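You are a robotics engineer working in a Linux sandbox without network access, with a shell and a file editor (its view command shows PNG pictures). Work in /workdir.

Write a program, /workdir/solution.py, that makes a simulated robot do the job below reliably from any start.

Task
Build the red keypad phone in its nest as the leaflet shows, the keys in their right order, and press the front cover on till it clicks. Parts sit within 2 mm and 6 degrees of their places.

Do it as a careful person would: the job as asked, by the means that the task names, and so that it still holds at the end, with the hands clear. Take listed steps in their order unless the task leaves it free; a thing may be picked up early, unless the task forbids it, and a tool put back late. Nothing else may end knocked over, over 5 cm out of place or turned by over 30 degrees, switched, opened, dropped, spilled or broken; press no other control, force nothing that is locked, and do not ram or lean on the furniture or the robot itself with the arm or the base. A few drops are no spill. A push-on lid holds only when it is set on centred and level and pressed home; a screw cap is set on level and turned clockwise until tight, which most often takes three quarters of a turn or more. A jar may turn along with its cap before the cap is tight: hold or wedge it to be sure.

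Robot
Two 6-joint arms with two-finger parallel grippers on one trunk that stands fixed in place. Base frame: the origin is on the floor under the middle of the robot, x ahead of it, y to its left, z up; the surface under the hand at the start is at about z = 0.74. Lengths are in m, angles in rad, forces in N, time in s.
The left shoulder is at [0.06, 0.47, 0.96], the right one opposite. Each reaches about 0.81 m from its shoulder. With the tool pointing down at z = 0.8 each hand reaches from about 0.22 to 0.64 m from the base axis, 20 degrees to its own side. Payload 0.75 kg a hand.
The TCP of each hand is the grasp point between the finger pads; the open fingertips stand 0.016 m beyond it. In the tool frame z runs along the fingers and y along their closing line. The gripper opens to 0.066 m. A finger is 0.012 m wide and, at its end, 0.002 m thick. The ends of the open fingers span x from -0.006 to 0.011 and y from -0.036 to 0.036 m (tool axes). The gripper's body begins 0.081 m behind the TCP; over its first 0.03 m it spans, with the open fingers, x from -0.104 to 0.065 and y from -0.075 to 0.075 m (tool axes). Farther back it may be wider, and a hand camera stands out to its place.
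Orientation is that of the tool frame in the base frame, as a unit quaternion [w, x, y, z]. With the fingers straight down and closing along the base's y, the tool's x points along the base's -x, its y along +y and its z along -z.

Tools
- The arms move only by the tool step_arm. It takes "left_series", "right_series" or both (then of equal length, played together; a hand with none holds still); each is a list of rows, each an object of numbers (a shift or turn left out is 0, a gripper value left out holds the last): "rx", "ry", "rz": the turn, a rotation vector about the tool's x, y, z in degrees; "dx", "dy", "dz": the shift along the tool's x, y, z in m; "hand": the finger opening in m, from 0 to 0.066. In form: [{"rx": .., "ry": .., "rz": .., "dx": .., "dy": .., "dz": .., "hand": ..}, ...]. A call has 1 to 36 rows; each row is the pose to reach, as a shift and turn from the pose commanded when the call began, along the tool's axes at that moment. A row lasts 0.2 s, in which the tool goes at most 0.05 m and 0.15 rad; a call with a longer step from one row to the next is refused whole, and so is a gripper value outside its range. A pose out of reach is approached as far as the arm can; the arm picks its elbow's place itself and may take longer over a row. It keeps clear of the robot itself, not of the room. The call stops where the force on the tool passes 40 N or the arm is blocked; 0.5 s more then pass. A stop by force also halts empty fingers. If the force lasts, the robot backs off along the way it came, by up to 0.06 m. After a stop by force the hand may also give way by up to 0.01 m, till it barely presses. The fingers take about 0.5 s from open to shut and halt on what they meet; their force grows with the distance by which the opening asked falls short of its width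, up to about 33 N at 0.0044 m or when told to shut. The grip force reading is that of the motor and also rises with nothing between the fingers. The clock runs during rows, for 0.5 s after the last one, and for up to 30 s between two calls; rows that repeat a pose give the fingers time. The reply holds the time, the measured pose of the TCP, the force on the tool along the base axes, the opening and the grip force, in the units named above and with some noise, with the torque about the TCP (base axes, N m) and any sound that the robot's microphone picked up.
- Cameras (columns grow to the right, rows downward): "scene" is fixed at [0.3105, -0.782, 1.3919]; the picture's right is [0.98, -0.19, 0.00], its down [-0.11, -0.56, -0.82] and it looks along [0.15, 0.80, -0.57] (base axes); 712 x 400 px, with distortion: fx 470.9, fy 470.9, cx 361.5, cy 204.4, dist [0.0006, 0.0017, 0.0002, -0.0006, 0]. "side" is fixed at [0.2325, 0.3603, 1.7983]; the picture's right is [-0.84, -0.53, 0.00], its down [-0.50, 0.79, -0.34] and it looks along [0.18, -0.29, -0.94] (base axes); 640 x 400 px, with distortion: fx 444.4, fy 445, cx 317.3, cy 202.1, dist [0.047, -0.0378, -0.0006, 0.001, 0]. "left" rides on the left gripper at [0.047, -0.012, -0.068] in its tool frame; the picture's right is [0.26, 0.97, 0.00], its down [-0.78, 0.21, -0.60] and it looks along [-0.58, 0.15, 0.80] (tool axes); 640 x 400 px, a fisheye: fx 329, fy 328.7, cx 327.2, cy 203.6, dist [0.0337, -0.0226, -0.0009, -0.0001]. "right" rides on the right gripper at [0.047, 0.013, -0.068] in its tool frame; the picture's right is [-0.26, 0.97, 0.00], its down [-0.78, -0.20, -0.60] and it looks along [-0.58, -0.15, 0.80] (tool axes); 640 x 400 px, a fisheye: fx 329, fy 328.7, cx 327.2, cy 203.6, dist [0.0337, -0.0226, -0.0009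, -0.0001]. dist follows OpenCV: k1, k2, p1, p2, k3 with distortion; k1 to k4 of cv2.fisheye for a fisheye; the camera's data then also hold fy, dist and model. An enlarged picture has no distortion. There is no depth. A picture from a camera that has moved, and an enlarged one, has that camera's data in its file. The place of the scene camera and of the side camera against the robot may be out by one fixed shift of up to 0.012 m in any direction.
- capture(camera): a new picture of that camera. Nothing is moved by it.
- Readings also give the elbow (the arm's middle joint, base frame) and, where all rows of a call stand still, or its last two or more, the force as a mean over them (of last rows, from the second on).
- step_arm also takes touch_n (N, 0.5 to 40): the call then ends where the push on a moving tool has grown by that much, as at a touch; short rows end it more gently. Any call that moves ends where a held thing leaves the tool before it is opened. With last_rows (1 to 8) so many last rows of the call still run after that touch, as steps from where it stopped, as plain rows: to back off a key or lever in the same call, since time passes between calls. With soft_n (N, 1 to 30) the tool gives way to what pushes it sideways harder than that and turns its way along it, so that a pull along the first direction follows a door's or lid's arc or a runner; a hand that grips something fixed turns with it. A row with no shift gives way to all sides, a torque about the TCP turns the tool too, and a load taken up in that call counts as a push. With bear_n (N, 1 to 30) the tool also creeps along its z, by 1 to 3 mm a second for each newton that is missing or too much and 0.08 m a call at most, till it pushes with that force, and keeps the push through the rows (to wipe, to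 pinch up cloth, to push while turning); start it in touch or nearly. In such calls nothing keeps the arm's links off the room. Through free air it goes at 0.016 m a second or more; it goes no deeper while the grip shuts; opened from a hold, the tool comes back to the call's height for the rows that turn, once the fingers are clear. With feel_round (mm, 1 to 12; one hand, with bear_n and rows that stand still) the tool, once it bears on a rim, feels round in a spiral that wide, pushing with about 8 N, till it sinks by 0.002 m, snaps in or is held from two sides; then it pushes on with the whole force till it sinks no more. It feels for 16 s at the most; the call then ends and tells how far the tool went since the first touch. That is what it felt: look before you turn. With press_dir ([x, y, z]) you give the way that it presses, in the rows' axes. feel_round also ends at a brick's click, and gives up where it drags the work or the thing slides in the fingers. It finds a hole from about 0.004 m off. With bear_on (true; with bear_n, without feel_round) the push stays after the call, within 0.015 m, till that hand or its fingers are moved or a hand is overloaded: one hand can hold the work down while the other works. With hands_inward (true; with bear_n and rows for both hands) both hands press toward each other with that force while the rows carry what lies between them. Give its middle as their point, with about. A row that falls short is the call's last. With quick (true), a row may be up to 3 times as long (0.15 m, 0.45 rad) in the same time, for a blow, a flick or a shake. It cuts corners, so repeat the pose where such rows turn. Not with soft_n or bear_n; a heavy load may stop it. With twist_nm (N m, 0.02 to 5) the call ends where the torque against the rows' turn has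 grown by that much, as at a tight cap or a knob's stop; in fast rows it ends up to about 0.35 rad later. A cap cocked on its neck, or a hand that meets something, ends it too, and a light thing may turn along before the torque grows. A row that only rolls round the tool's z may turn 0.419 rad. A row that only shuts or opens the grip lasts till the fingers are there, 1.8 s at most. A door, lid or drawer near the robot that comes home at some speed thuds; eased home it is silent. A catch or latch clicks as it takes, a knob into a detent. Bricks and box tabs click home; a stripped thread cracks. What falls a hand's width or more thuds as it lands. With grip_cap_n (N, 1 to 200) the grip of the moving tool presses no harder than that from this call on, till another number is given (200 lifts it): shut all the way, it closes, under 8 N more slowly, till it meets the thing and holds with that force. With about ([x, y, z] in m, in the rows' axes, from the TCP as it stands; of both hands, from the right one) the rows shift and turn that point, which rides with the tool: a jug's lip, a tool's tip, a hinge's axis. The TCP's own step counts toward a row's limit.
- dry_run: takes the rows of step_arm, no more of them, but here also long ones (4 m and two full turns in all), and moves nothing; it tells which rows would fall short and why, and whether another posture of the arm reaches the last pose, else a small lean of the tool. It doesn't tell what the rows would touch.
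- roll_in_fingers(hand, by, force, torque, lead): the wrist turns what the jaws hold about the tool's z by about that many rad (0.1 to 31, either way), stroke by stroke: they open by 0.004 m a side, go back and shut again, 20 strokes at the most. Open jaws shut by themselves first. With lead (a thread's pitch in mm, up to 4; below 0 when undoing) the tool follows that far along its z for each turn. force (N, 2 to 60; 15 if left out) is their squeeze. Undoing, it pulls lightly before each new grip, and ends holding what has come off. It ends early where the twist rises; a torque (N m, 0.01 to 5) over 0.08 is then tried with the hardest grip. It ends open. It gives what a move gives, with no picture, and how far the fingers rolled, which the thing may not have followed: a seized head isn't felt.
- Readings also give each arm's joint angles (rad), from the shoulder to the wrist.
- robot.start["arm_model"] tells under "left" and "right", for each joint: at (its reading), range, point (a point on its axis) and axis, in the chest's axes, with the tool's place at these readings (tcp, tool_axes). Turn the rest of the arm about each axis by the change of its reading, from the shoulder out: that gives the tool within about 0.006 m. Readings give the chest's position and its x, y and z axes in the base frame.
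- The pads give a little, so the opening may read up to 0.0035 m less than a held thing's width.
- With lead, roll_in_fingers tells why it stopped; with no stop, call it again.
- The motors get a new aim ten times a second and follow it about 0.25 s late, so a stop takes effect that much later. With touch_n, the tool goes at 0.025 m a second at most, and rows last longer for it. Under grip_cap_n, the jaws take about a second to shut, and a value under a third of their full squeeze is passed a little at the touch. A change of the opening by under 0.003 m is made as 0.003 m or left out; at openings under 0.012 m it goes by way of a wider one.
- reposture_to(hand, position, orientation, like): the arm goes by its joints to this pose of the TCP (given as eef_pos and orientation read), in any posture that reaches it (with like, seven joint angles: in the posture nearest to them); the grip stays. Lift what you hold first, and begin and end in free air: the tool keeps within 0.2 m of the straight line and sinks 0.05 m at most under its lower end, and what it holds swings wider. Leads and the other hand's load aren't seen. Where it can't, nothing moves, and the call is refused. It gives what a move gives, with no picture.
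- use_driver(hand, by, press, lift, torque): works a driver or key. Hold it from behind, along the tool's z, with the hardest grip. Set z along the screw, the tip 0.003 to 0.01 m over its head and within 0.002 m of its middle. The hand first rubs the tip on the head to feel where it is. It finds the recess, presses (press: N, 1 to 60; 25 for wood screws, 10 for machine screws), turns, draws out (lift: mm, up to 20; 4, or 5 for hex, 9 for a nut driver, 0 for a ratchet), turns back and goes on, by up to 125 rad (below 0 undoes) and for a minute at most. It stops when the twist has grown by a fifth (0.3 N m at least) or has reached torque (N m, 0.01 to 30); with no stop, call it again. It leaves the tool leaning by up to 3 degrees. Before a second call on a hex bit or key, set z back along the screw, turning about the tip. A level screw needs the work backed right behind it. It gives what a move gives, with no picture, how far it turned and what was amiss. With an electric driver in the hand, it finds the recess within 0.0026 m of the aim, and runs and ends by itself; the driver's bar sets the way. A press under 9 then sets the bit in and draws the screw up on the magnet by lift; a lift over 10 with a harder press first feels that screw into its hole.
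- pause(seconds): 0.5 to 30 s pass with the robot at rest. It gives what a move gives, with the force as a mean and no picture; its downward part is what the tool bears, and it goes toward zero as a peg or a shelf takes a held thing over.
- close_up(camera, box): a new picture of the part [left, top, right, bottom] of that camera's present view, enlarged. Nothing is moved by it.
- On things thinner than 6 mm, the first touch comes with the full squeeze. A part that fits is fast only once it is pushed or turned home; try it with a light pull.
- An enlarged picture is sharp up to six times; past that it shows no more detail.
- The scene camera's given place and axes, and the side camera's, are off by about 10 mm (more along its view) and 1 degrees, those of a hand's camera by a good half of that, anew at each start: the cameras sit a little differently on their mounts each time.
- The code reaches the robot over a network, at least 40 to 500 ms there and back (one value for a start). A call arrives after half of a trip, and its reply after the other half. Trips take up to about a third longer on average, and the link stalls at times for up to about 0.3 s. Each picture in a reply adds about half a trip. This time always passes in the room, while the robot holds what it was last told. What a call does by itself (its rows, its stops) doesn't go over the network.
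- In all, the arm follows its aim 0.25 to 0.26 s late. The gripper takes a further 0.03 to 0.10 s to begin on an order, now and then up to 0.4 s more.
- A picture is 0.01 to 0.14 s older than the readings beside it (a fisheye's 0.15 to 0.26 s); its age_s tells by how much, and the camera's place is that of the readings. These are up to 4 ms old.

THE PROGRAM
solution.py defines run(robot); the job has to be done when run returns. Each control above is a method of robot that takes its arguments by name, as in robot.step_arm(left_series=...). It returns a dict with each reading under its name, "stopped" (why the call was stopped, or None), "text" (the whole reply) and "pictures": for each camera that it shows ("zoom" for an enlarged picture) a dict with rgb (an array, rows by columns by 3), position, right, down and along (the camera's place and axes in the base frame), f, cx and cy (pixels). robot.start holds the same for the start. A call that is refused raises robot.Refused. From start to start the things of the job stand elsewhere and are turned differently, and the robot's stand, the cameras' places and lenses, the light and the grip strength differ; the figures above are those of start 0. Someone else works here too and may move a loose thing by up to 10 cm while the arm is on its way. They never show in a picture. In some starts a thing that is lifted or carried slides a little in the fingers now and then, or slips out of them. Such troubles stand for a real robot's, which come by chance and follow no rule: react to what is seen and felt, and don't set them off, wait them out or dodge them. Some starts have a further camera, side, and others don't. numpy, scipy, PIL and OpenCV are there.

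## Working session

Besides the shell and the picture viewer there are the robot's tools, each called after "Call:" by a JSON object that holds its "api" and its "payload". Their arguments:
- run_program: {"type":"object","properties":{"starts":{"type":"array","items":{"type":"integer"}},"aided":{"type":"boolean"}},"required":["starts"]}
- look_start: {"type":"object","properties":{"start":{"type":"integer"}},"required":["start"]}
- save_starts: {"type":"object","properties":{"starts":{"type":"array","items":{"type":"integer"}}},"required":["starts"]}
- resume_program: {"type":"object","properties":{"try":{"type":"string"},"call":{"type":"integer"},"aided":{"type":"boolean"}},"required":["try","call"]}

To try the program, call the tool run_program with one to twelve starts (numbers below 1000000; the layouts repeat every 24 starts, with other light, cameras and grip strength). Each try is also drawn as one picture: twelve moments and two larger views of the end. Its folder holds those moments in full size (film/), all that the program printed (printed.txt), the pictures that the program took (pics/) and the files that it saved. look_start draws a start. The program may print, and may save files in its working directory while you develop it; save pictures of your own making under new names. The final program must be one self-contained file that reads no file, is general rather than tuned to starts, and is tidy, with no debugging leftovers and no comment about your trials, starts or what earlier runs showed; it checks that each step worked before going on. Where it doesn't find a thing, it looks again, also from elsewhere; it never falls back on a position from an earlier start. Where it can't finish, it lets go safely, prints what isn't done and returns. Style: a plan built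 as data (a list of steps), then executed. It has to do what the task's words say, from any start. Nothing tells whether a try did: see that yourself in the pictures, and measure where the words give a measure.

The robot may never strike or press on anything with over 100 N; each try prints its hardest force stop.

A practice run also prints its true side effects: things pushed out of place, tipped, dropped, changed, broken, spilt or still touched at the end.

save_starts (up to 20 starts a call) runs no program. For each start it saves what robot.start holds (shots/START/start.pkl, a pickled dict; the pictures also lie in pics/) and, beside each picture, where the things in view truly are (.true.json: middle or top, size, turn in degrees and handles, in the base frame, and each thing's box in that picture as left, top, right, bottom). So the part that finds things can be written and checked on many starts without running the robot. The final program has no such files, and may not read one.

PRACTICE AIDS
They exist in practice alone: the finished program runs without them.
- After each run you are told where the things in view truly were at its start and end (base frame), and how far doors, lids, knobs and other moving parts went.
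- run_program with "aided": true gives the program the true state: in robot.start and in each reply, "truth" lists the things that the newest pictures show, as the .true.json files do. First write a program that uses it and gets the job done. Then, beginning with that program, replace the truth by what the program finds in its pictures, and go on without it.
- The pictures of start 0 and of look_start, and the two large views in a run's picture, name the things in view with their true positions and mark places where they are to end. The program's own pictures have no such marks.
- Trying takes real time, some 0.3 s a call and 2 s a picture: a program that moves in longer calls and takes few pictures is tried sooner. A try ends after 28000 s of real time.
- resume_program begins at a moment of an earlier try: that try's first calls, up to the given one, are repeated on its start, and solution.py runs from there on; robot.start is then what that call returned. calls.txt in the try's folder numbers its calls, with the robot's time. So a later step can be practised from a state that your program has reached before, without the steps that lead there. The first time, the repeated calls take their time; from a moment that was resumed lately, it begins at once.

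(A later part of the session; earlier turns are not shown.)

Call:
{"api": "run_program", "payload": {"starts": [57,81,105,129,153,177,201,225,41,65,89,113], "aided": true}}

```text
start 57: the program ran to its end; ended at 241 s after 157 calls; force stops 0; side effects: none; picture: runs/038_start57/film.png
truly, at the start (base frame, m): red back shell middle [0.328, 0.03, 0.746], turned 7.0 degrees; white battery middle [0.502, 0.157, 0.743], turned -89.0 degrees; ringer speaker middle [0.49, 0.232, 0.753], turned -90.0 degrees; vibration motor middle [0.49, 0.282, 0.753], turned -90.0 degrees; keypad board middle [0.572, 0.385, 0.747], turned -60.0 degrees; small display middle [0.658, -0.075, 0.749], turned -111.0 degrees; earpiece middle [0.49, 0.332, 0.753], turned -90.0 degrees; key frame middle [0.42, -0.07, 0.741], turned -66.0 degrees; call key row middle [0.599, -0.143, 0.743], turned -83.0 degrees; key row one to three middle [0.38, -0.174, 0.743], turned -104.0 degrees; key row four to six middle [0.68, -0.195, 0.743], turned -97.0 degrees; key row seven to nine middle [0.634, -0.198, 0.751], turned -97.0 degrees; star key row middle [0.554, -0.157, 0.751], turned -88.0 degrees; red front cover middle [0.699, -0.296, 0.744], turned -61.0 degrees; stubby screwdriver middle [0.33, -0.808, 0.756], turned -86.0 degrees; jaw screw middle [0.42, -0.795, 0.755], turned -90.0 degrees
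truly, at the end (base frame, m): red back shell middle [0.328, 0.03, 0.746], turned 7.0 degrees; white battery middle [0.502, 0.157, 0.743], turned -89.0 degrees; ringer speaker middle [0.49, 0.232, 0.753], turned -90.0 degrees; vibration motor middle [0.49, 0.282, 0.753], turned -90.0 degrees; keypad board middle [0.572, 0.385, 0.747], turned -60.0 degrees; small display middle [0.663, -0.054, 0.742], turned -83.0 degrees; earpiece middle [0.49, 0.332, 0.753], turned -90.0 degrees; key frame middle [0.42, -0.07, 0.741], turned -66.0 degrees; call key row middle [0.599, -0.143, 0.743], turned -83.0 degrees; key row one to three middle [0.38, -0.174, 0.743], turned -104.0 degrees; key row four to six middle [0.68, -0.195, 0.743], turned -97.0 degrees; key row seven to nine middle [0.634, -0.198, 0.751], turned -97.0 degrees; star key row middle [0.554, -0.157, 0.751], turned -88.0 degrees; red front cover middle [0.699, -0.296, 0.744], turned -61.0 degrees; leaflet middle [0.803, 0.097, 0.873], turned -91.0 degrees

start 81: the program ran to its end; ended at 262 s after 170 calls; force stops 0; side effects: none; picture: runs/038_start81/film.png
truly, at the start (base frame, m): red back shell middle [0.328, 0.03, 0.746], turned 7.0 degrees; white battery middle [0.502, 0.157, 0.743], turned -89.0 degrees; ringer speaker middle [0.49, 0.232, 0.753], turned -90.0 degrees; vibration motor middle [0.49, 0.282, 0.753], turned -90.0 degrees; keypad board middle [0.571, 0.385, 0.747], turned -60.0 degrees; small display middle [0.658, -0.074, 0.749], turned -111.0 degrees; earpiece middle [0.49, 0.333, 0.753], turned -90.0 degrees; key frame middle [0.42, -0.07, 0.741], turned -66.0 degrees; call key row middle [0.599, -0.143, 0.743], turned -83.0 degrees; key row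 one to three middle [0.38, -0.174, 0.743], turned -104.0 degrees; key row four to six middle [0.68, -0.195, 0.743], turned -97.0 degrees; key row seven to nine middle [0.634, -0.198, 0.751], turned -97.0 degrees; star key row middle [0.554, -0.157, 0.751], turned -88.0 degrees; red front cover middle [0.699, -0.296, 0.744], turned -61.0 degrees; stubby screwdriver middle [0.33, -0.807, 0.756], turned -86.0 degrees; jaw screw middle [0.42, -0.795, 0.755], turned -90.0 degrees
truly, at the end (base frame, m): red back shell middle [0.328, 0.03, 0.746], turned 7.0 degrees; white battery middle [0.502, 0.157, 0.743], turned -89.0 degrees; ringer speaker middle [0.49, 0.232, 0.753], turned -90.0 degrees; vibration motor middle [0.49, 0.282, 0.753], turned -90.0 degrees; keypad board middle [0.571, 0.385, 0.747], turned -60.0 degrees; small display middle [0.564, 0.022, 0.752], turned -90.0 degrees; earpiece middle [0.49, 0.333, 0.753], turned -90.0 degrees; key frame middle [0.42, -0.07, 0.741], turned -66.0 degrees; call key row middle [0.599, -0.143, 0.743], turned -83.0 degrees; key row one to three middle [0.38, -0.174, 0.743], turned -104.0 degrees; key row four to six middle [0.68, -0.195, 0.743], turned -97.0 degrees; key row seven to nine middle [0.634, -0.198, 0.751], turned -97.0 degrees; star key row middle [0.554, -0.157, 0.751], turned -88.0 degrees; red front cover middle [0.699, -0.296, 0.744], turned -61.0 degrees; leaflet middle [0.803, 0.097, 0.873], turned -91.0 degrees; stubby screwdriver middle [0.33, -0.807, 0.756], turned -86.0 degrees

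start 105: the program ran to its end; ended at 188 s after 98 calls; force stops 0; side effects: none; picture: runs/038_start105/film.png
truly, at the start (base frame, m): red back shell middle [0.328, 0.03, 0.746], turned 7.0 degrees; white battery middle [0.502, 0.157, 0.743], turned -89.0 degrees; ringer speaker middle [0.49, 0.232, 0.753], turned -90.0 degrees; vibration motor middle [0.49, 0.282, 0.753], turned -90.0 degrees; keypad board middle [0.572, 0.385, 0.747], turned -60.0 degrees; small display middle [0.658, -0.075, 0.749], turned -111.0 degrees; earpiece middle [0.49, 0.332, 0.753], turned -90.0 degrees; key frame middle [0.42, -0.07, 0.741], turned -66.0 degrees; call key row middle [0.599, -0.143, 0.743], turned -83.0 degrees; key row one to three middle [0.38, -0.174, 0.743], turned -104.0 degrees; key row four to six middle [0.68, -0.195, 0.743], turned -97.0 degrees; key row seven to nine middle [0.634, -0.198, 0.751], turned -97.0 degrees; star key row middle [0.554, -0.157, 0.751], turned -88.0 degrees; red front cover middle [0.699, -0.296, 0.744], turned -61.0 degrees; leaflet middle [0.803, 0.097, 0.873], turned -91.0 degrees
truly, at the end (base frame, m): red back shell middle [0.328, 0.03, 0.746], turned 7.0 degrees; white battery middle [0.502, 0.157, 0.743], turned -89.0 degrees; ringer speaker middle [0.49, 0.232, 0.753], turned -90.0 degrees; vibration motor middle [0.49, 0.282, 0.753], turned -90.0 degrees; keypad board middle [0.572, 0.385, 0.747], turned -60.0 degrees; small display middle [0.34, -0.093, 0.742], turned 151.0 degrees; earpiece middle [0.49, 0.332, 0.753], turned -90.0 degrees; key frame middle [0.42, -0.07, 0.741], turned -66.0 degrees; call key row middle [0.599, -0.143, 0.743], turned -83.0 degrees; key row one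 to three middle [0.38, -0.174, 0.743], turned -104.0 degrees; key row four to six middle [0.68, -0.195, 0.743], turned -97.0 degrees; key row seven to nine middle [0.634, -0.198, 0.751], turned -97.0 degrees; star key row middle [0.554, -0.157, 0.751], turned -88.0 degrees; red front cover middle [0.699, -0.296, 0.744], turned -61.0 degrees

start 129: the program ran to its end; ended at 204 s after 125 calls; force stops 3, the hardest at 56 N; side effects: none; picture: runs/038_start129/film.png
truly, at the start (base frame, m): red back shell middle [0.328, 0.03, 0.746], turned 7.0 degrees; white battery middle [0.502, 0.157, 0.743], turned -89.0 degrees; ringer speaker middle [0.49, 0.232, 0.753], turned -90.0 degrees; vibration motor middle [0.49, 0.282, 0.753], turned -90.0 degrees; keypad board middle [0.571, 0.385, 0.747], turned -60.0 degrees; small display middle [0.658, -0.074, 0.749], turned -111.0 degrees; earpiece middle [0.49, 0.333, 0.753], turned -90.0 degrees; key frame middle [0.42, -0.07, 0.741], turned -66.0 degrees; call key row middle [0.599, -0.143, 0.743], turned -83.0 degrees; key row one to three middle [0.38, -0.174, 0.743], turned -104.0 degrees; key row four to six middle [0.68, -0.195, 0.743], turned -97.0 degrees; key row seven to nine middle [0.634, -0.198, 0.751], turned -97.0 degrees; star key row middle [0.554, -0.157, 0.751], turned -88.0 degrees; red front cover middle [0.699, -0.296, 0.744], turned -61.0 degrees
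truly, at the end (base frame, m): red back shell middle [0.328, 0.03, 0.746], turned 7.0 degrees; white battery middle [0.502, 0.157, 0.743], turned -89.0 degrees; ringer speaker middle [0.49, 0.232, 0.753], turned -90.0 degrees; vibration motor middle [0.49, 0.282, 0.753], turned -90.0 degrees; keypad board middle [0.571, 0.385, 0.747], turned -60.0 degrees; small display middle [0.342, -0.1, 0.742], turned -149.0 degrees; earpiece middle [0.49, 0.333, 0.753], turned -90.0 degrees; key frame middle [0.42, -0.07, 0.741], turned -66.0 degrees; call key row middle [0.599, -0.143, 0.743], turned -83.0 degrees; key row one to three middle [0.38, -0.174, 0.743], turned -104.0 degrees; key row four to six middle [0.68, -0.195, 0.743], turned -97.0 degrees; key row seven to nine middle [0.634, -0.198, 0.751], turned -97.0 degrees; star key row middle [0.554, -0.157, 0.751], turned -88.0 degrees; red front cover middle [0.699, -0.296, 0.744], turned -61.0 degrees

start 153: the program ran to its end; ended at 231 s after 118 calls; force stops 1, the hardest at 40 N; side effects: none; picture: runs/038_start153/film.png
truly, at the start (base frame, m): red back shell middle [0.328, 0.03, 0.746], turned 7.0 degrees; white battery middle [0.502, 0.157, 0.743], turned -89.0 degrees; ringer speaker middle [0.49, 0.232, 0.753], turned -90.0 degrees; vibration motor middle [0.49, 0.282, 0.753], turned -90.0 degrees; keypad board middle [0.572, 0.385, 0.747], turned -60.0 degrees; small display middle [0.658, -0.075, 0.749], turned -111.0 degrees; earpiece middle [0.49, 0.332, 0.753], turned -90.0 degrees; key frame middle [0.42, -0.07, 0.741], turned -66.0 degrees; call key row middle [0.599, -0.143, 0.743], turned -83.0 degrees; key row one to three middle [0.38, -0.174, 0.743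], turned -104.0 degrees; key row four to six middle [0.68, -0.195, 0.743], turned -97.0 degrees; key row seven to nine middle [0.634, -0.198, 0.751], turned -97.0 degrees; star key row middle [0.554, -0.157, 0.751], turned -88.0 degrees; red front cover middle [0.699, -0.296, 0.744], turned -61.0 degrees; leaflet middle [0.803, 0.097, 0.873], turned -91.0 degrees
truly, at the end (base frame, m): red back shell middle [0.328, 0.03, 0.746], turned 7.0 degrees; white battery middle [0.502, 0.157, 0.743], turned -89.0 degrees; ringer speaker middle [0.49, 0.232, 0.753], turned -90.0 degrees; vibration motor middle [0.49, 0.282, 0.753], turned -90.0 degrees; keypad board middle [0.572, 0.385, 0.747], turned -60.0 degrees; small display middle [0.33, -0.085, 0.742], turned 150.0 degrees; earpiece middle [0.49, 0.332, 0.753], turned -90.0 degrees; key frame middle [0.42, -0.07, 0.741], turned -66.0 degrees; call key row middle [0.599, -0.143, 0.743], turned -83.0 degrees; key row one to three middle [0.38, -0.174, 0.743], turned -104.0 degrees; key row four to six middle [0.68, -0.195, 0.743], turned -97.0 degrees; key row seven to nine middle [0.634, -0.198, 0.751], turned -97.0 degrees; star key row middle [0.554, -0.157, 0.751], turned -88.0 degrees; red front cover middle [0.699, -0.296, 0.744], turned -61.0 degrees

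start 177: the program ran to its end; ended at 195 s after 119 calls; force stops 0; side effects: none; picture: runs/038_start177/film.png
truly, at the start (base frame, m): red back shell middle [0.328, 0.03, 0.746], turned 7.0 degrees; white battery middle [0.502, 0.157, 0.743], turned -89.0 degrees; ringer speaker middle [0.49, 0.232, 0.753], turned -90.0 degrees; vibration motor middle [0.49, 0.282, 0.753], turned -90.0 degrees; keypad board middle [0.572, 0.385, 0.747], turned -60.0 degrees; small display middle [0.658, -0.075, 0.749], turned -111.0 degrees; earpiece middle [0.49, 0.332, 0.753], turned -90.0 degrees; key frame middle [0.42, -0.07, 0.741], turned -66.0 degrees; call key row middle [0.599, -0.143, 0.743], turned -83.0 degrees; key row one to three middle [0.38, -0.174, 0.743], turned -104.0 degrees; key row four to six middle [0.68, -0.195, 0.743], turned -97.0 degrees; key row seven to nine middle [0.634, -0.198, 0.751], turned -97.0 degrees; star key row middle [0.554, -0.157, 0.751], turned -88.0 degrees; red front cover middle [0.699, -0.296, 0.744], turned -61.0 degrees
truly, at the end (base frame, m): red back shell middle [0.328, 0.03, 0.746], turned 7.0 degrees; white battery middle [0.502, 0.157, 0.743], turned -89.0 degrees; ringer speaker middle [0.49, 0.232, 0.753], turned -90.0 degrees; vibration motor middle [0.49, 0.282, 0.753], turned -90.0 degrees; keypad board middle [0.572, 0.385, 0.747], turned -60.0 degrees; small display middle [0.34, -0.096, 0.742], turned -180.0 degrees; earpiece middle [0.49, 0.332, 0.753], turned -90.0 degrees; key frame middle [0.42, -0.07, 0.741], turned -66.0 degrees; call key row middle [0.599, -0.143, 0.743], turned -83.0 degrees; key row one to three middle [0.38, -0.174, 0.743], turned -104.0 degrees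; key row four to six middle [0.68, -0.195, 0.743], turned -97.0 degrees; key row seven to nine middle [0.634, -0.198, 0.751], turned -97.0 degrees; star key row middle [0.554, -0.157, 0.751], turned -88.0 degrees; red front cover middle [0.699, -0.296, 0.744], turned -61.0 degrees

start 201: the program ran to its end; ended at 252 s after 152 calls; force stops 0; side effects: none; picture: runs/038_start201/film.png
truly, at the start (base frame, m): red back shell middle [0.328, 0.03, 0.746], turned 7.0 degrees; white battery middle [0.502, 0.157, 0.743], turned -89.0 degrees; ringer speaker middle [0.49, 0.232, 0.753], turned -90.0 degrees; vibration motor middle [0.49, 0.282, 0.753], turned -90.0 degrees; keypad board middle [0.572, 0.385, 0.747], turned -60.0 degrees; small display middle [0.658, -0.075, 0.749], turned -111.0 degrees; earpiece middle [0.49, 0.332, 0.753], turned -90.0 degrees; key frame middle [0.42, -0.07, 0.741], turned -66.0 degrees; call key row middle [0.599, -0.143, 0.743], turned -83.0 degrees; key row one to three middle [0.38, -0.174, 0.743], turned -104.0 degrees; key row four to six middle [0.68, -0.195, 0.743], turned -97.0 degrees; key row seven to nine middle [0.634, -0.198, 0.751], turned -97.0 degrees; star key row middle [0.554, -0.157, 0.751], turned -88.0 degrees; red front cover middle [0.699, -0.296, 0.744], turned -61.0 degrees; stubby screwdriver middle [0.33, -0.808, 0.756], turned -86.0 degrees; jaw screw middle [0.42, -0.795, 0.755], turned -90.0 degrees
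truly, at the end (base frame, m): red back shell middle [0.328, 0.03, 0.746], turned 7.0 degrees; white battery middle [0.502, 0.157, 0.743], turned -89.0 degrees; ringer speaker middle [0.49, 0.232, 0.753], turned -90.0 degrees; vibration motor middle [0.49, 0.282, 0.753], turned -90.0 degrees; keypad board middle [0.572, 0.385, 0.747], turned -60.0 degrees; small display middle [0.563, 0.028, 0.752], turned -90.0 degrees; earpiece middle [0.49, 0.332, 0.753], turned -90.0 degrees; key frame middle [0.42, -0.07, 0.741], turned -66.0 degrees; call key row middle [0.599, -0.143, 0.743], turned -83.0 degrees; key row one to three middle [0.38, -0.174, 0.743], turned -104.0 degrees; key row four to six middle [0.68, -0.195, 0.743], turned -97.0 degrees; key row seven to nine middle [0.634, -0.198, 0.751], turned -97.0 degrees; star key row middle [0.554, -0.157, 0.751], turned -88.0 degrees; red front cover middle [0.699, -0.296, 0.744], turned -61.0 degrees; leaflet middle [0.803, 0.097, 0.873], turned -91.0 degrees; stubby screwdriver middle [0.33, -0.808, 0.756], turned -86.0 degrees

start 225: the program ran to its end; ended at 177 s after 104 calls; force stops 1, the hardest at 42 N; side effects: none; picture: runs/038_start225/film.png
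truly, at the start (base frame, m): red back shell middle [0.328, 0.03, 0.746], turned 7.0 degrees; white battery middle [0.502, 0.157, 0.743], turned -89.0 degrees; ringer speaker middle [0.49, 0.232, 0.753], turned -90.0 degrees; keypad board middle [0.572, 0.385, 0.747], turned -60.0 degrees; small display middle [0.658, -0.075, 0.749], turned -111.0 degrees; key frame middle [0.42, -0.07, 0.741], turned -66.0 degrees; call key row middle [0.599, -0.143, 0.743], turned -83.0 degrees; key row one to three middle [0.38, -0.174, 0.743], turned -104.0 degrees; key row four to six middle [0.68, -0.195, 0.743], turned -97.0 degrees; key row seven to nine middle [0.634, -0.198, 0.751], turned -97.0 degrees; star key row middle [0.554, -0.157, 0.751], turned -88.0 degrees; red front cover middle [0.699, -0.296, 0.744], turned -61.0 degrees; stubby screwdriver middle [0.33, -0.808, 0.756], turned -86.0 degrees; jaw screw middle [0.42, -0.795, 0.755], turned -90.0 degrees; jaw screw middle [0.42, -0.831, 0.755], turned -90.0 degrees; blue holder jaw middle [0.525, -0.818, 0.748], turned 180.0 degrees
truly, at the end (base frame, m): red back shell middle [0.328, 0.03, 0.746], turned 7.0 degrees; white battery middle [0.502, 0.157, 0.743], turned -89.0 degrees; ringer speaker middle [0.49, 0.232, 0.753], turned -90.0 degrees; vibration motor middle [0.49, 0.282, 0.753], turned -90.0 degrees; keypad board middle [0.572, 0.385, 0.747], turned -60.0 degrees; small display middle [0.339, -0.096, 0.742], turned -180.0 degrees; earpiece middle [0.49, 0.332, 0.753], turned -90.0 degrees; key frame middle [0.42, -0.07, 0.741], turned -66.0 degrees; call key row middle [0.599, -0.143, 0.743], turned -83.0 degrees; key row one to three middle [0.38, -0.174, 0.743], turned -104.0 degrees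; key row four to six middle [0.68, -0.195, 0.743], turned -97.0 degrees; key row seven to nine middle [0.634, -0.198, 0.751], turned -97.0 degrees; star key row middle [0.554, -0.157, 0.751], turned -88.0 degrees; red front cover middle [0.699, -0.296, 0.744], turned -61.0 degrees

start 41: the program ran to its end; ended at 148 s after 85 calls; force stops 0; side effects: none; picture: runs/038_start41/film.png
truly, at the start (base frame, m): red back shell middle [0.339, 0.23, 0.746], turned 161.0 degrees; white battery middle [0.623, 0.218, 0.743], turned -130.0 degrees; ringer speaker middle [0.49, 0.282, 0.753], turned -90.0 degrees; keypad board middle [0.58, 0.439, 0.743], turned -120.0 degrees; small display middle [0.641, -0.04, 0.753], turned -96.0 degrees; key frame middle [0.452, -0.057, 0.741], turned -74.0 degrees; call key row middle [0.53, -0.184, 0.743], turned -62.0 degrees; key row one to three middle [0.383, -0.118, 0.743], turned -52.0 degrees; key row four to six middle [0.615, -0.192, 0.743], turned -103.0 degrees; key row seven to nine middle [0.578, -0.089, 0.743], turned -87.0 degrees; star key row middle [0.625, -0.129, 0.754], turned -100.0 degrees; red front cover middle [0.622, -0.316, 0.744], turned -72.0 degrees; jaw screw middle [0.42, -0.745, 0.755], turned -90.0 degrees; stubby screwdriver middle [0.33, -0.758, 0.756], turned -86.0 degrees; jaw screw middle [0.42, -0.781, 0.755], turned -90.0 degrees; blue holder jaw middle [0.525, -0.768, 0.748], turned 180.0 degrees
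truly, at the end (base frame, m): red back shell middle [0.339, 0.23, 0.746], turned 161.0 degrees; white battery middle [0.623, 0.218, 0.743], turned -130.0 degrees; ringer speaker middle [0.49, 0.282, 0.753], turned -90.0 degrees; vibration motor middle [0.49, 0.332, 0.753], turned -90.0 degrees; keypad board middle [0.58, 0.439, 0.743], turned -120.0 degrees; small display middle [0.349, 0.014, 0.742], turned -121.0 degrees; earpiece middle [0.49, 0.382, 0.753], turned -90.0 degrees; key frame middle [0.452, -0.057, 0.741], turned -74.0 degrees; call key row middle [0.53, -0.184, 0.743], turned -62.0 degrees; key row one to three middle [0.383, -0.118, 0.743], turned -52.0 degrees; key row four to six middle [0.615, -0.192, 0.743], turned -103.0 degrees; key row seven to nine middle [0.578, -0.089, 0.743], turned -87.0 degrees; star key row middle [0.625, -0.129, 0.754], turned -100.0 degrees; red front cover middle [0.622, -0.316, 0.744], turned -72.0 degrees; leaflet middle [0.785, 0.124, 0.873], turned -94.0 degrees

start 65: the program ran to its end; ended at 174 s after 86 calls; force stops 0; side effects: none; picture: runs/038_start65/film.png
truly, at the start (base frame, m): red back shell middle [0.339, 0.23, 0.746], turned 161.0 degrees; white battery middle [0.623, 0.218, 0.743], turned -130.0 degrees; ringer speaker middle [0.49, 0.282, 0.753], turned -90.0 degrees; vibration motor middle [0.49, 0.332, 0.753], turned -90.0 degrees; keypad board middle [0.58, 0.439, 0.743], turned -120.0 degrees; small display middle [0.641, -0.04, 0.753], turned -96.0 degrees; earpiece middle [0.49, 0.383, 0.753], turned -90.0 degrees; key frame middle [0.452, -0.057, 0.741], turned -74.0 degrees; call key row middle [0.53, -0.184, 0.743], turned -62.0 degrees;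 key row one to three middle [0.383, -0.118, 0.743], turned -52.0 degrees; key row four to six middle [0.615, -0.192, 0.743], turned -102.0 degrees; key row seven to nine middle [0.578, -0.089, 0.743], turned -87.0 degrees; star key row middle [0.625, -0.129, 0.754], turned -100.0 degrees; red front cover middle [0.622, -0.316, 0.744], turned -72.0 degrees; leaflet middle [0.785, 0.124, 0.873], turned -94.0 degrees
truly, at the end (base frame, m): red back shell middle [0.339, 0.23, 0.746], turned 161.0 degrees; white battery middle [0.623, 0.218, 0.743], turned -130.0 degrees; ringer speaker middle [0.49, 0.282, 0.753], turned -90.0 degrees; vibration motor middle [0.49, 0.332, 0.753], turned -90.0 degrees; keypad board middle [0.58, 0.439, 0.743], turned -120.0 degrees; small display middle [0.399, 0.014, 0.742], turned -121.0 degrees; earpiece middle [0.49, 0.383, 0.753], turned -90.0 degrees; key frame middle [0.452, -0.057, 0.741], turned -74.0 degrees; call key row middle [0.53, -0.184, 0.743], turned -62.0 degrees; key row one to three middle [0.383, -0.118, 0.743], turned -52.0 degrees; key row four to six middle [0.615, -0.192, 0.743], turned -102.0 degrees; key row seven to nine middle [0.578, -0.089, 0.743], turned -87.0 degrees; star key row middle [0.625, -0.129, 0.754], turned -100.0 degrees; red front cover middle [0.622, -0.316, 0.744], turned -72.0 degrees; leaflet middle [0.785, 0.124, 0.873], turned -94.0 degrees

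start 89: the program ran to its end; ended at 131 s after 85 calls; force stops 0; side effects: none; picture: runs/038_start89/film.png
truly, at the start (base frame, m): red back shell middle [0.339, 0.23, 0.746], turned 161.0 degrees; white battery middle [0.623, 0.218, 0.743], turned -130.0 degrees; ringer speaker middle [0.49, 0.282, 0.753], turned -90.0 degrees; vibration motor middle [0.49, 0.332, 0.753], turned -90.0 degrees; keypad board middle [0.58, 0.439, 0.743], turned -120.0 degrees; small display middle [0.641, -0.04, 0.753], turned -96.0 degrees; earpiece middle [0.49, 0.382, 0.753], turned -90.0 degrees; key frame middle [0.452, -0.057, 0.741], turned -74.0 degrees; call key row middle [0.53, -0.184, 0.743], turned -62.0 degrees; key row one to three middle [0.383, -0.118, 0.743], turned -52.0 degrees; key row four to six middle [0.615, -0.192, 0.743], turned -103.0 degrees; key row seven to nine middle [0.578, -0.089, 0.743], turned -87.0 degrees; star key row middle [0.625, -0.129, 0.754], turned -100.0 degrees; red front cover middle [0.622, -0.316, 0.744], turned -72.0 degrees
truly, at the end (base frame, m): red back shell middle [0.339, 0.23, 0.746], turned 161.0 degrees; white battery middle [0.623, 0.218, 0.743], turned -130.0 degrees; ringer speaker middle [0.49, 0.282, 0.753], turned -90.0 degrees; vibration motor middle [0.49, 0.332, 0.753], turned -90.0 degrees; keypad board middle [0.58, 0.439, 0.743], turned -120.0 degrees; small display middle [0.4, 0.014, 0.742], turned -121.0 degrees; earpiece middle [0.49, 0.382, 0.753], turned -90.0 degrees; key frame middle [0.452, -0.057, 0.741], turned -74.0 degrees; call key row middle [0.53, -0.184, 0.743], turned -62.0 degrees; key row one to three middle [0.383, -0.118, 0.743], turned -52.0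 degrees; key row four to six middle [0.615, -0.192, 0.743], turned -103.0 degrees; key row seven to nine middle [0.578, -0.089, 0.743], turned -87.0 degrees; star key row middle [0.625, -0.129, 0.754], turned -100.0 degrees; red front cover middle [0.622, -0.316, 0.744], turned -72.0 degrees; leaflet middle [0.785, 0.124, 0.873], turned -94.0 degrees

start 113: the program ran to its end; ended at 128 s after 81 calls; force stops 0; side effects: none; picture: runs/038_start113/film.png
truly, at the start (base frame, m): red back shell middle [0.339, 0.23, 0.746], turned 161.0 degrees; white battery middle [0.623, 0.218, 0.743], turned -130.0 degrees; ringer speaker middle [0.49, 0.282, 0.753], turned -90.0 degrees; keypad board middle [0.58, 0.439, 0.743], turned -120.0 degrees; small display middle [0.641, -0.04, 0.753], turned -96.0 degrees; key frame middle [0.452, -0.057, 0.741], turned -74.0 degrees; call key row middle [0.53, -0.184, 0.743], turned -62.0 degrees; key row one to three middle [0.383, -0.118, 0.743], turned -52.0 degrees; key row four to six middle [0.615, -0.192, 0.743], turned -102.0 degrees; key row seven to nine middle [0.578, -0.089, 0.743], turned -87.0 degrees; star key row middle [0.625, -0.129, 0.754], turned -100.0 degrees; red front cover middle [0.622, -0.316, 0.744], turned -72.0 degrees
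truly, at the end (base frame, m): red back shell middle [0.339, 0.23, 0.746], turned 161.0 degrees; white battery middle [0.623, 0.218, 0.743], turned -130.0 degrees; ringer speaker middle [0.49, 0.282, 0.753], turned -90.0 degrees; vibration motor middle [0.49, 0.332, 0.753], turned -90.0 degrees; keypad board middle [0.58, 0.439, 0.743], turned -120.0 degrees; small display middle [0.349, 0.014, 0.742], turned -121.0 degrees; earpiece middle [0.49, 0.383, 0.753], turned -90.0 degrees; key frame middle [0.452, -0.057, 0.741], turned -74.0 degrees; call key row middle [0.53, -0.184, 0.743], turned -62.0 degrees; key row one to three middle [0.383, -0.118, 0.743], turned -52.0 degrees; key row four to six middle [0.615, -0.192, 0.743], turned -102.0 degrees; key row seven to nine middle [0.578, -0.089, 0.743], turned -87.0 degrees; star key row middle [0.625, -0.129, 0.754], turned -100.0 degrees; red front cover middle [0.622, -0.316, 0.744], turned -72.0 degrees; leaflet middle [0.785, 0.124, 0.873], turned -94.0 degrees
```

```bash
cd /workdir/dev; python tab.py 038 display | cut -c1-150; grep -E 'RESULT|Traceback' ../runs/038_*/log.txt | cut -c1-150
```

```text
41   57 display r>top c28 w53 L-45 z1.3 t0 |lift t0/0 s.70 => ok t0
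57   55 display r~>top c28 w3 L10 z1.4 t25 !measure_hold Lost the display is not in => ok t25
57   78 display r~>top c28 w3 L-4 z1.6 t25 !pick Trouble the fingers do not get dow => ok t25
57  113 display r~>top c28 w3 L-10 z1.4 t25 !measure_hold Lost the display is not in => ok t20
57  143 display r~>top c32 w42 L-62 z2.2 t20 !missed
65   57 display r>top c28 w53 L-45 z1.3 t0 |lift t0/0 s.68 => ok t0
81   55 display r~>top c35 w42 L-67 z2.4 t25 !measure_hold Lost the display is not in => ok t0
81   76 display r>seat c27 w53 L-45 z3.5 t0 |lift t1/1 s.80 p0 p0 p0 p1 => ok t0
81  143 display l>seat c7 w42 L40 z3.2 t0 !notseen => ok t0
81  158 display l>seat c7 w42 L40 z3.2 t0 !missed
89   56 display r>top c28 w53 L-45 z1.3 t0 |lift t0/0 s.67 => ok t0
105   56 display r~>top c36 w42 L-67 z2.4 t25 !missed => ok t0
105   72 display r~>top c36 w34 L-50 z3.8 t0 |lift t1/1 s.23 => ok t0
113   56 display r>top c28 w53 L-45 z1.3 t0 |lift t0/0 s.69 => ok t0
129   55 display r~>top c35 w42 L-67 z2.4 t25 !FORCE !FORCE !FORCE => ok t20
129   77 display r~>top c30 w42 L54 z1.8 t20 !missed => ok t0
129   97 display r~>top c37 w42 L-50 z5.1 t0 |lift t0/0 s.52 => ok t0
153   56 display r~>top c36 w42 L-67 z2.4 t25 !FORCE => ok t20
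153   76 display r~>top c39 w42 L-62 z2.2 t20 !missed => ok t0
153   92 display r~>top c43 w53 L-50 z3.8 t0 |lift t0/0 s.69 => ok t0
177   55 display r~>top c35 w42 L-67 z2.4 t25 !measure_hold Lost the display is not in => ok t0
177   76 display r>seat c27 w53 L-45 z3.5 t0 !missed => ok t0
177   94 display r>top c30 w42 L-45 z3.5 t0 |lift t0/1 s.64 => ok t0
201   55 display r~>top c29 w3 L3 z1.7 t25 !left => ok t5
201   75 display r>seat c27 w53 L-45 z3.5 t5 |lift t6/6 s.77 p0 p0 => ok t0
201  130 display l~>top c27 w34 L-42 z3.8 t0 !pick Lost the display has moved pic 26 => ok t0
201  145 display l>seat c7 w42 L40 z3.2 t0 !notseen
225   57 display r~>top c28 w3 L5 z1.5 t25 !FORCE => ok t4
225   78 display r~>top c33 w34 L-44 z3.4 t4 |lift t2/2 s.62 => ok t0
```

```bash
cd /workdir; ls; ls runs | tail -30; wc -l src/*.py; cat dev/build.sh
```

```text
__pycache__
dev
pics
runs
shots
solution.py
src
start0
035_start9
036_start13
036_start17
036_start2
036_start7
036_start9
037_start24
037_start25
037_start26
037_start27
037_start28
037_start29
037_start30
037_start31
037_start32
037_start33
037_start34
037_start35
038_start105
038_start113
038_start129
038_start153
038_start177
038_start201
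038_start225
038_start41
038_start57
038_start65
038_start81
038_start89
   180 src/1_geometry.py
   284 src/2_models.py
   484 src/3_vision.py
   540 src/4_arm.py
   148 src/5_finding.py
   331 src/6_planner.py
   497 src/7_job.py
    83 src/8_run.py
  2547 total
#!/bin/bash
cat /workdir/src/*.py "$@" > /workdir/solution.py
```

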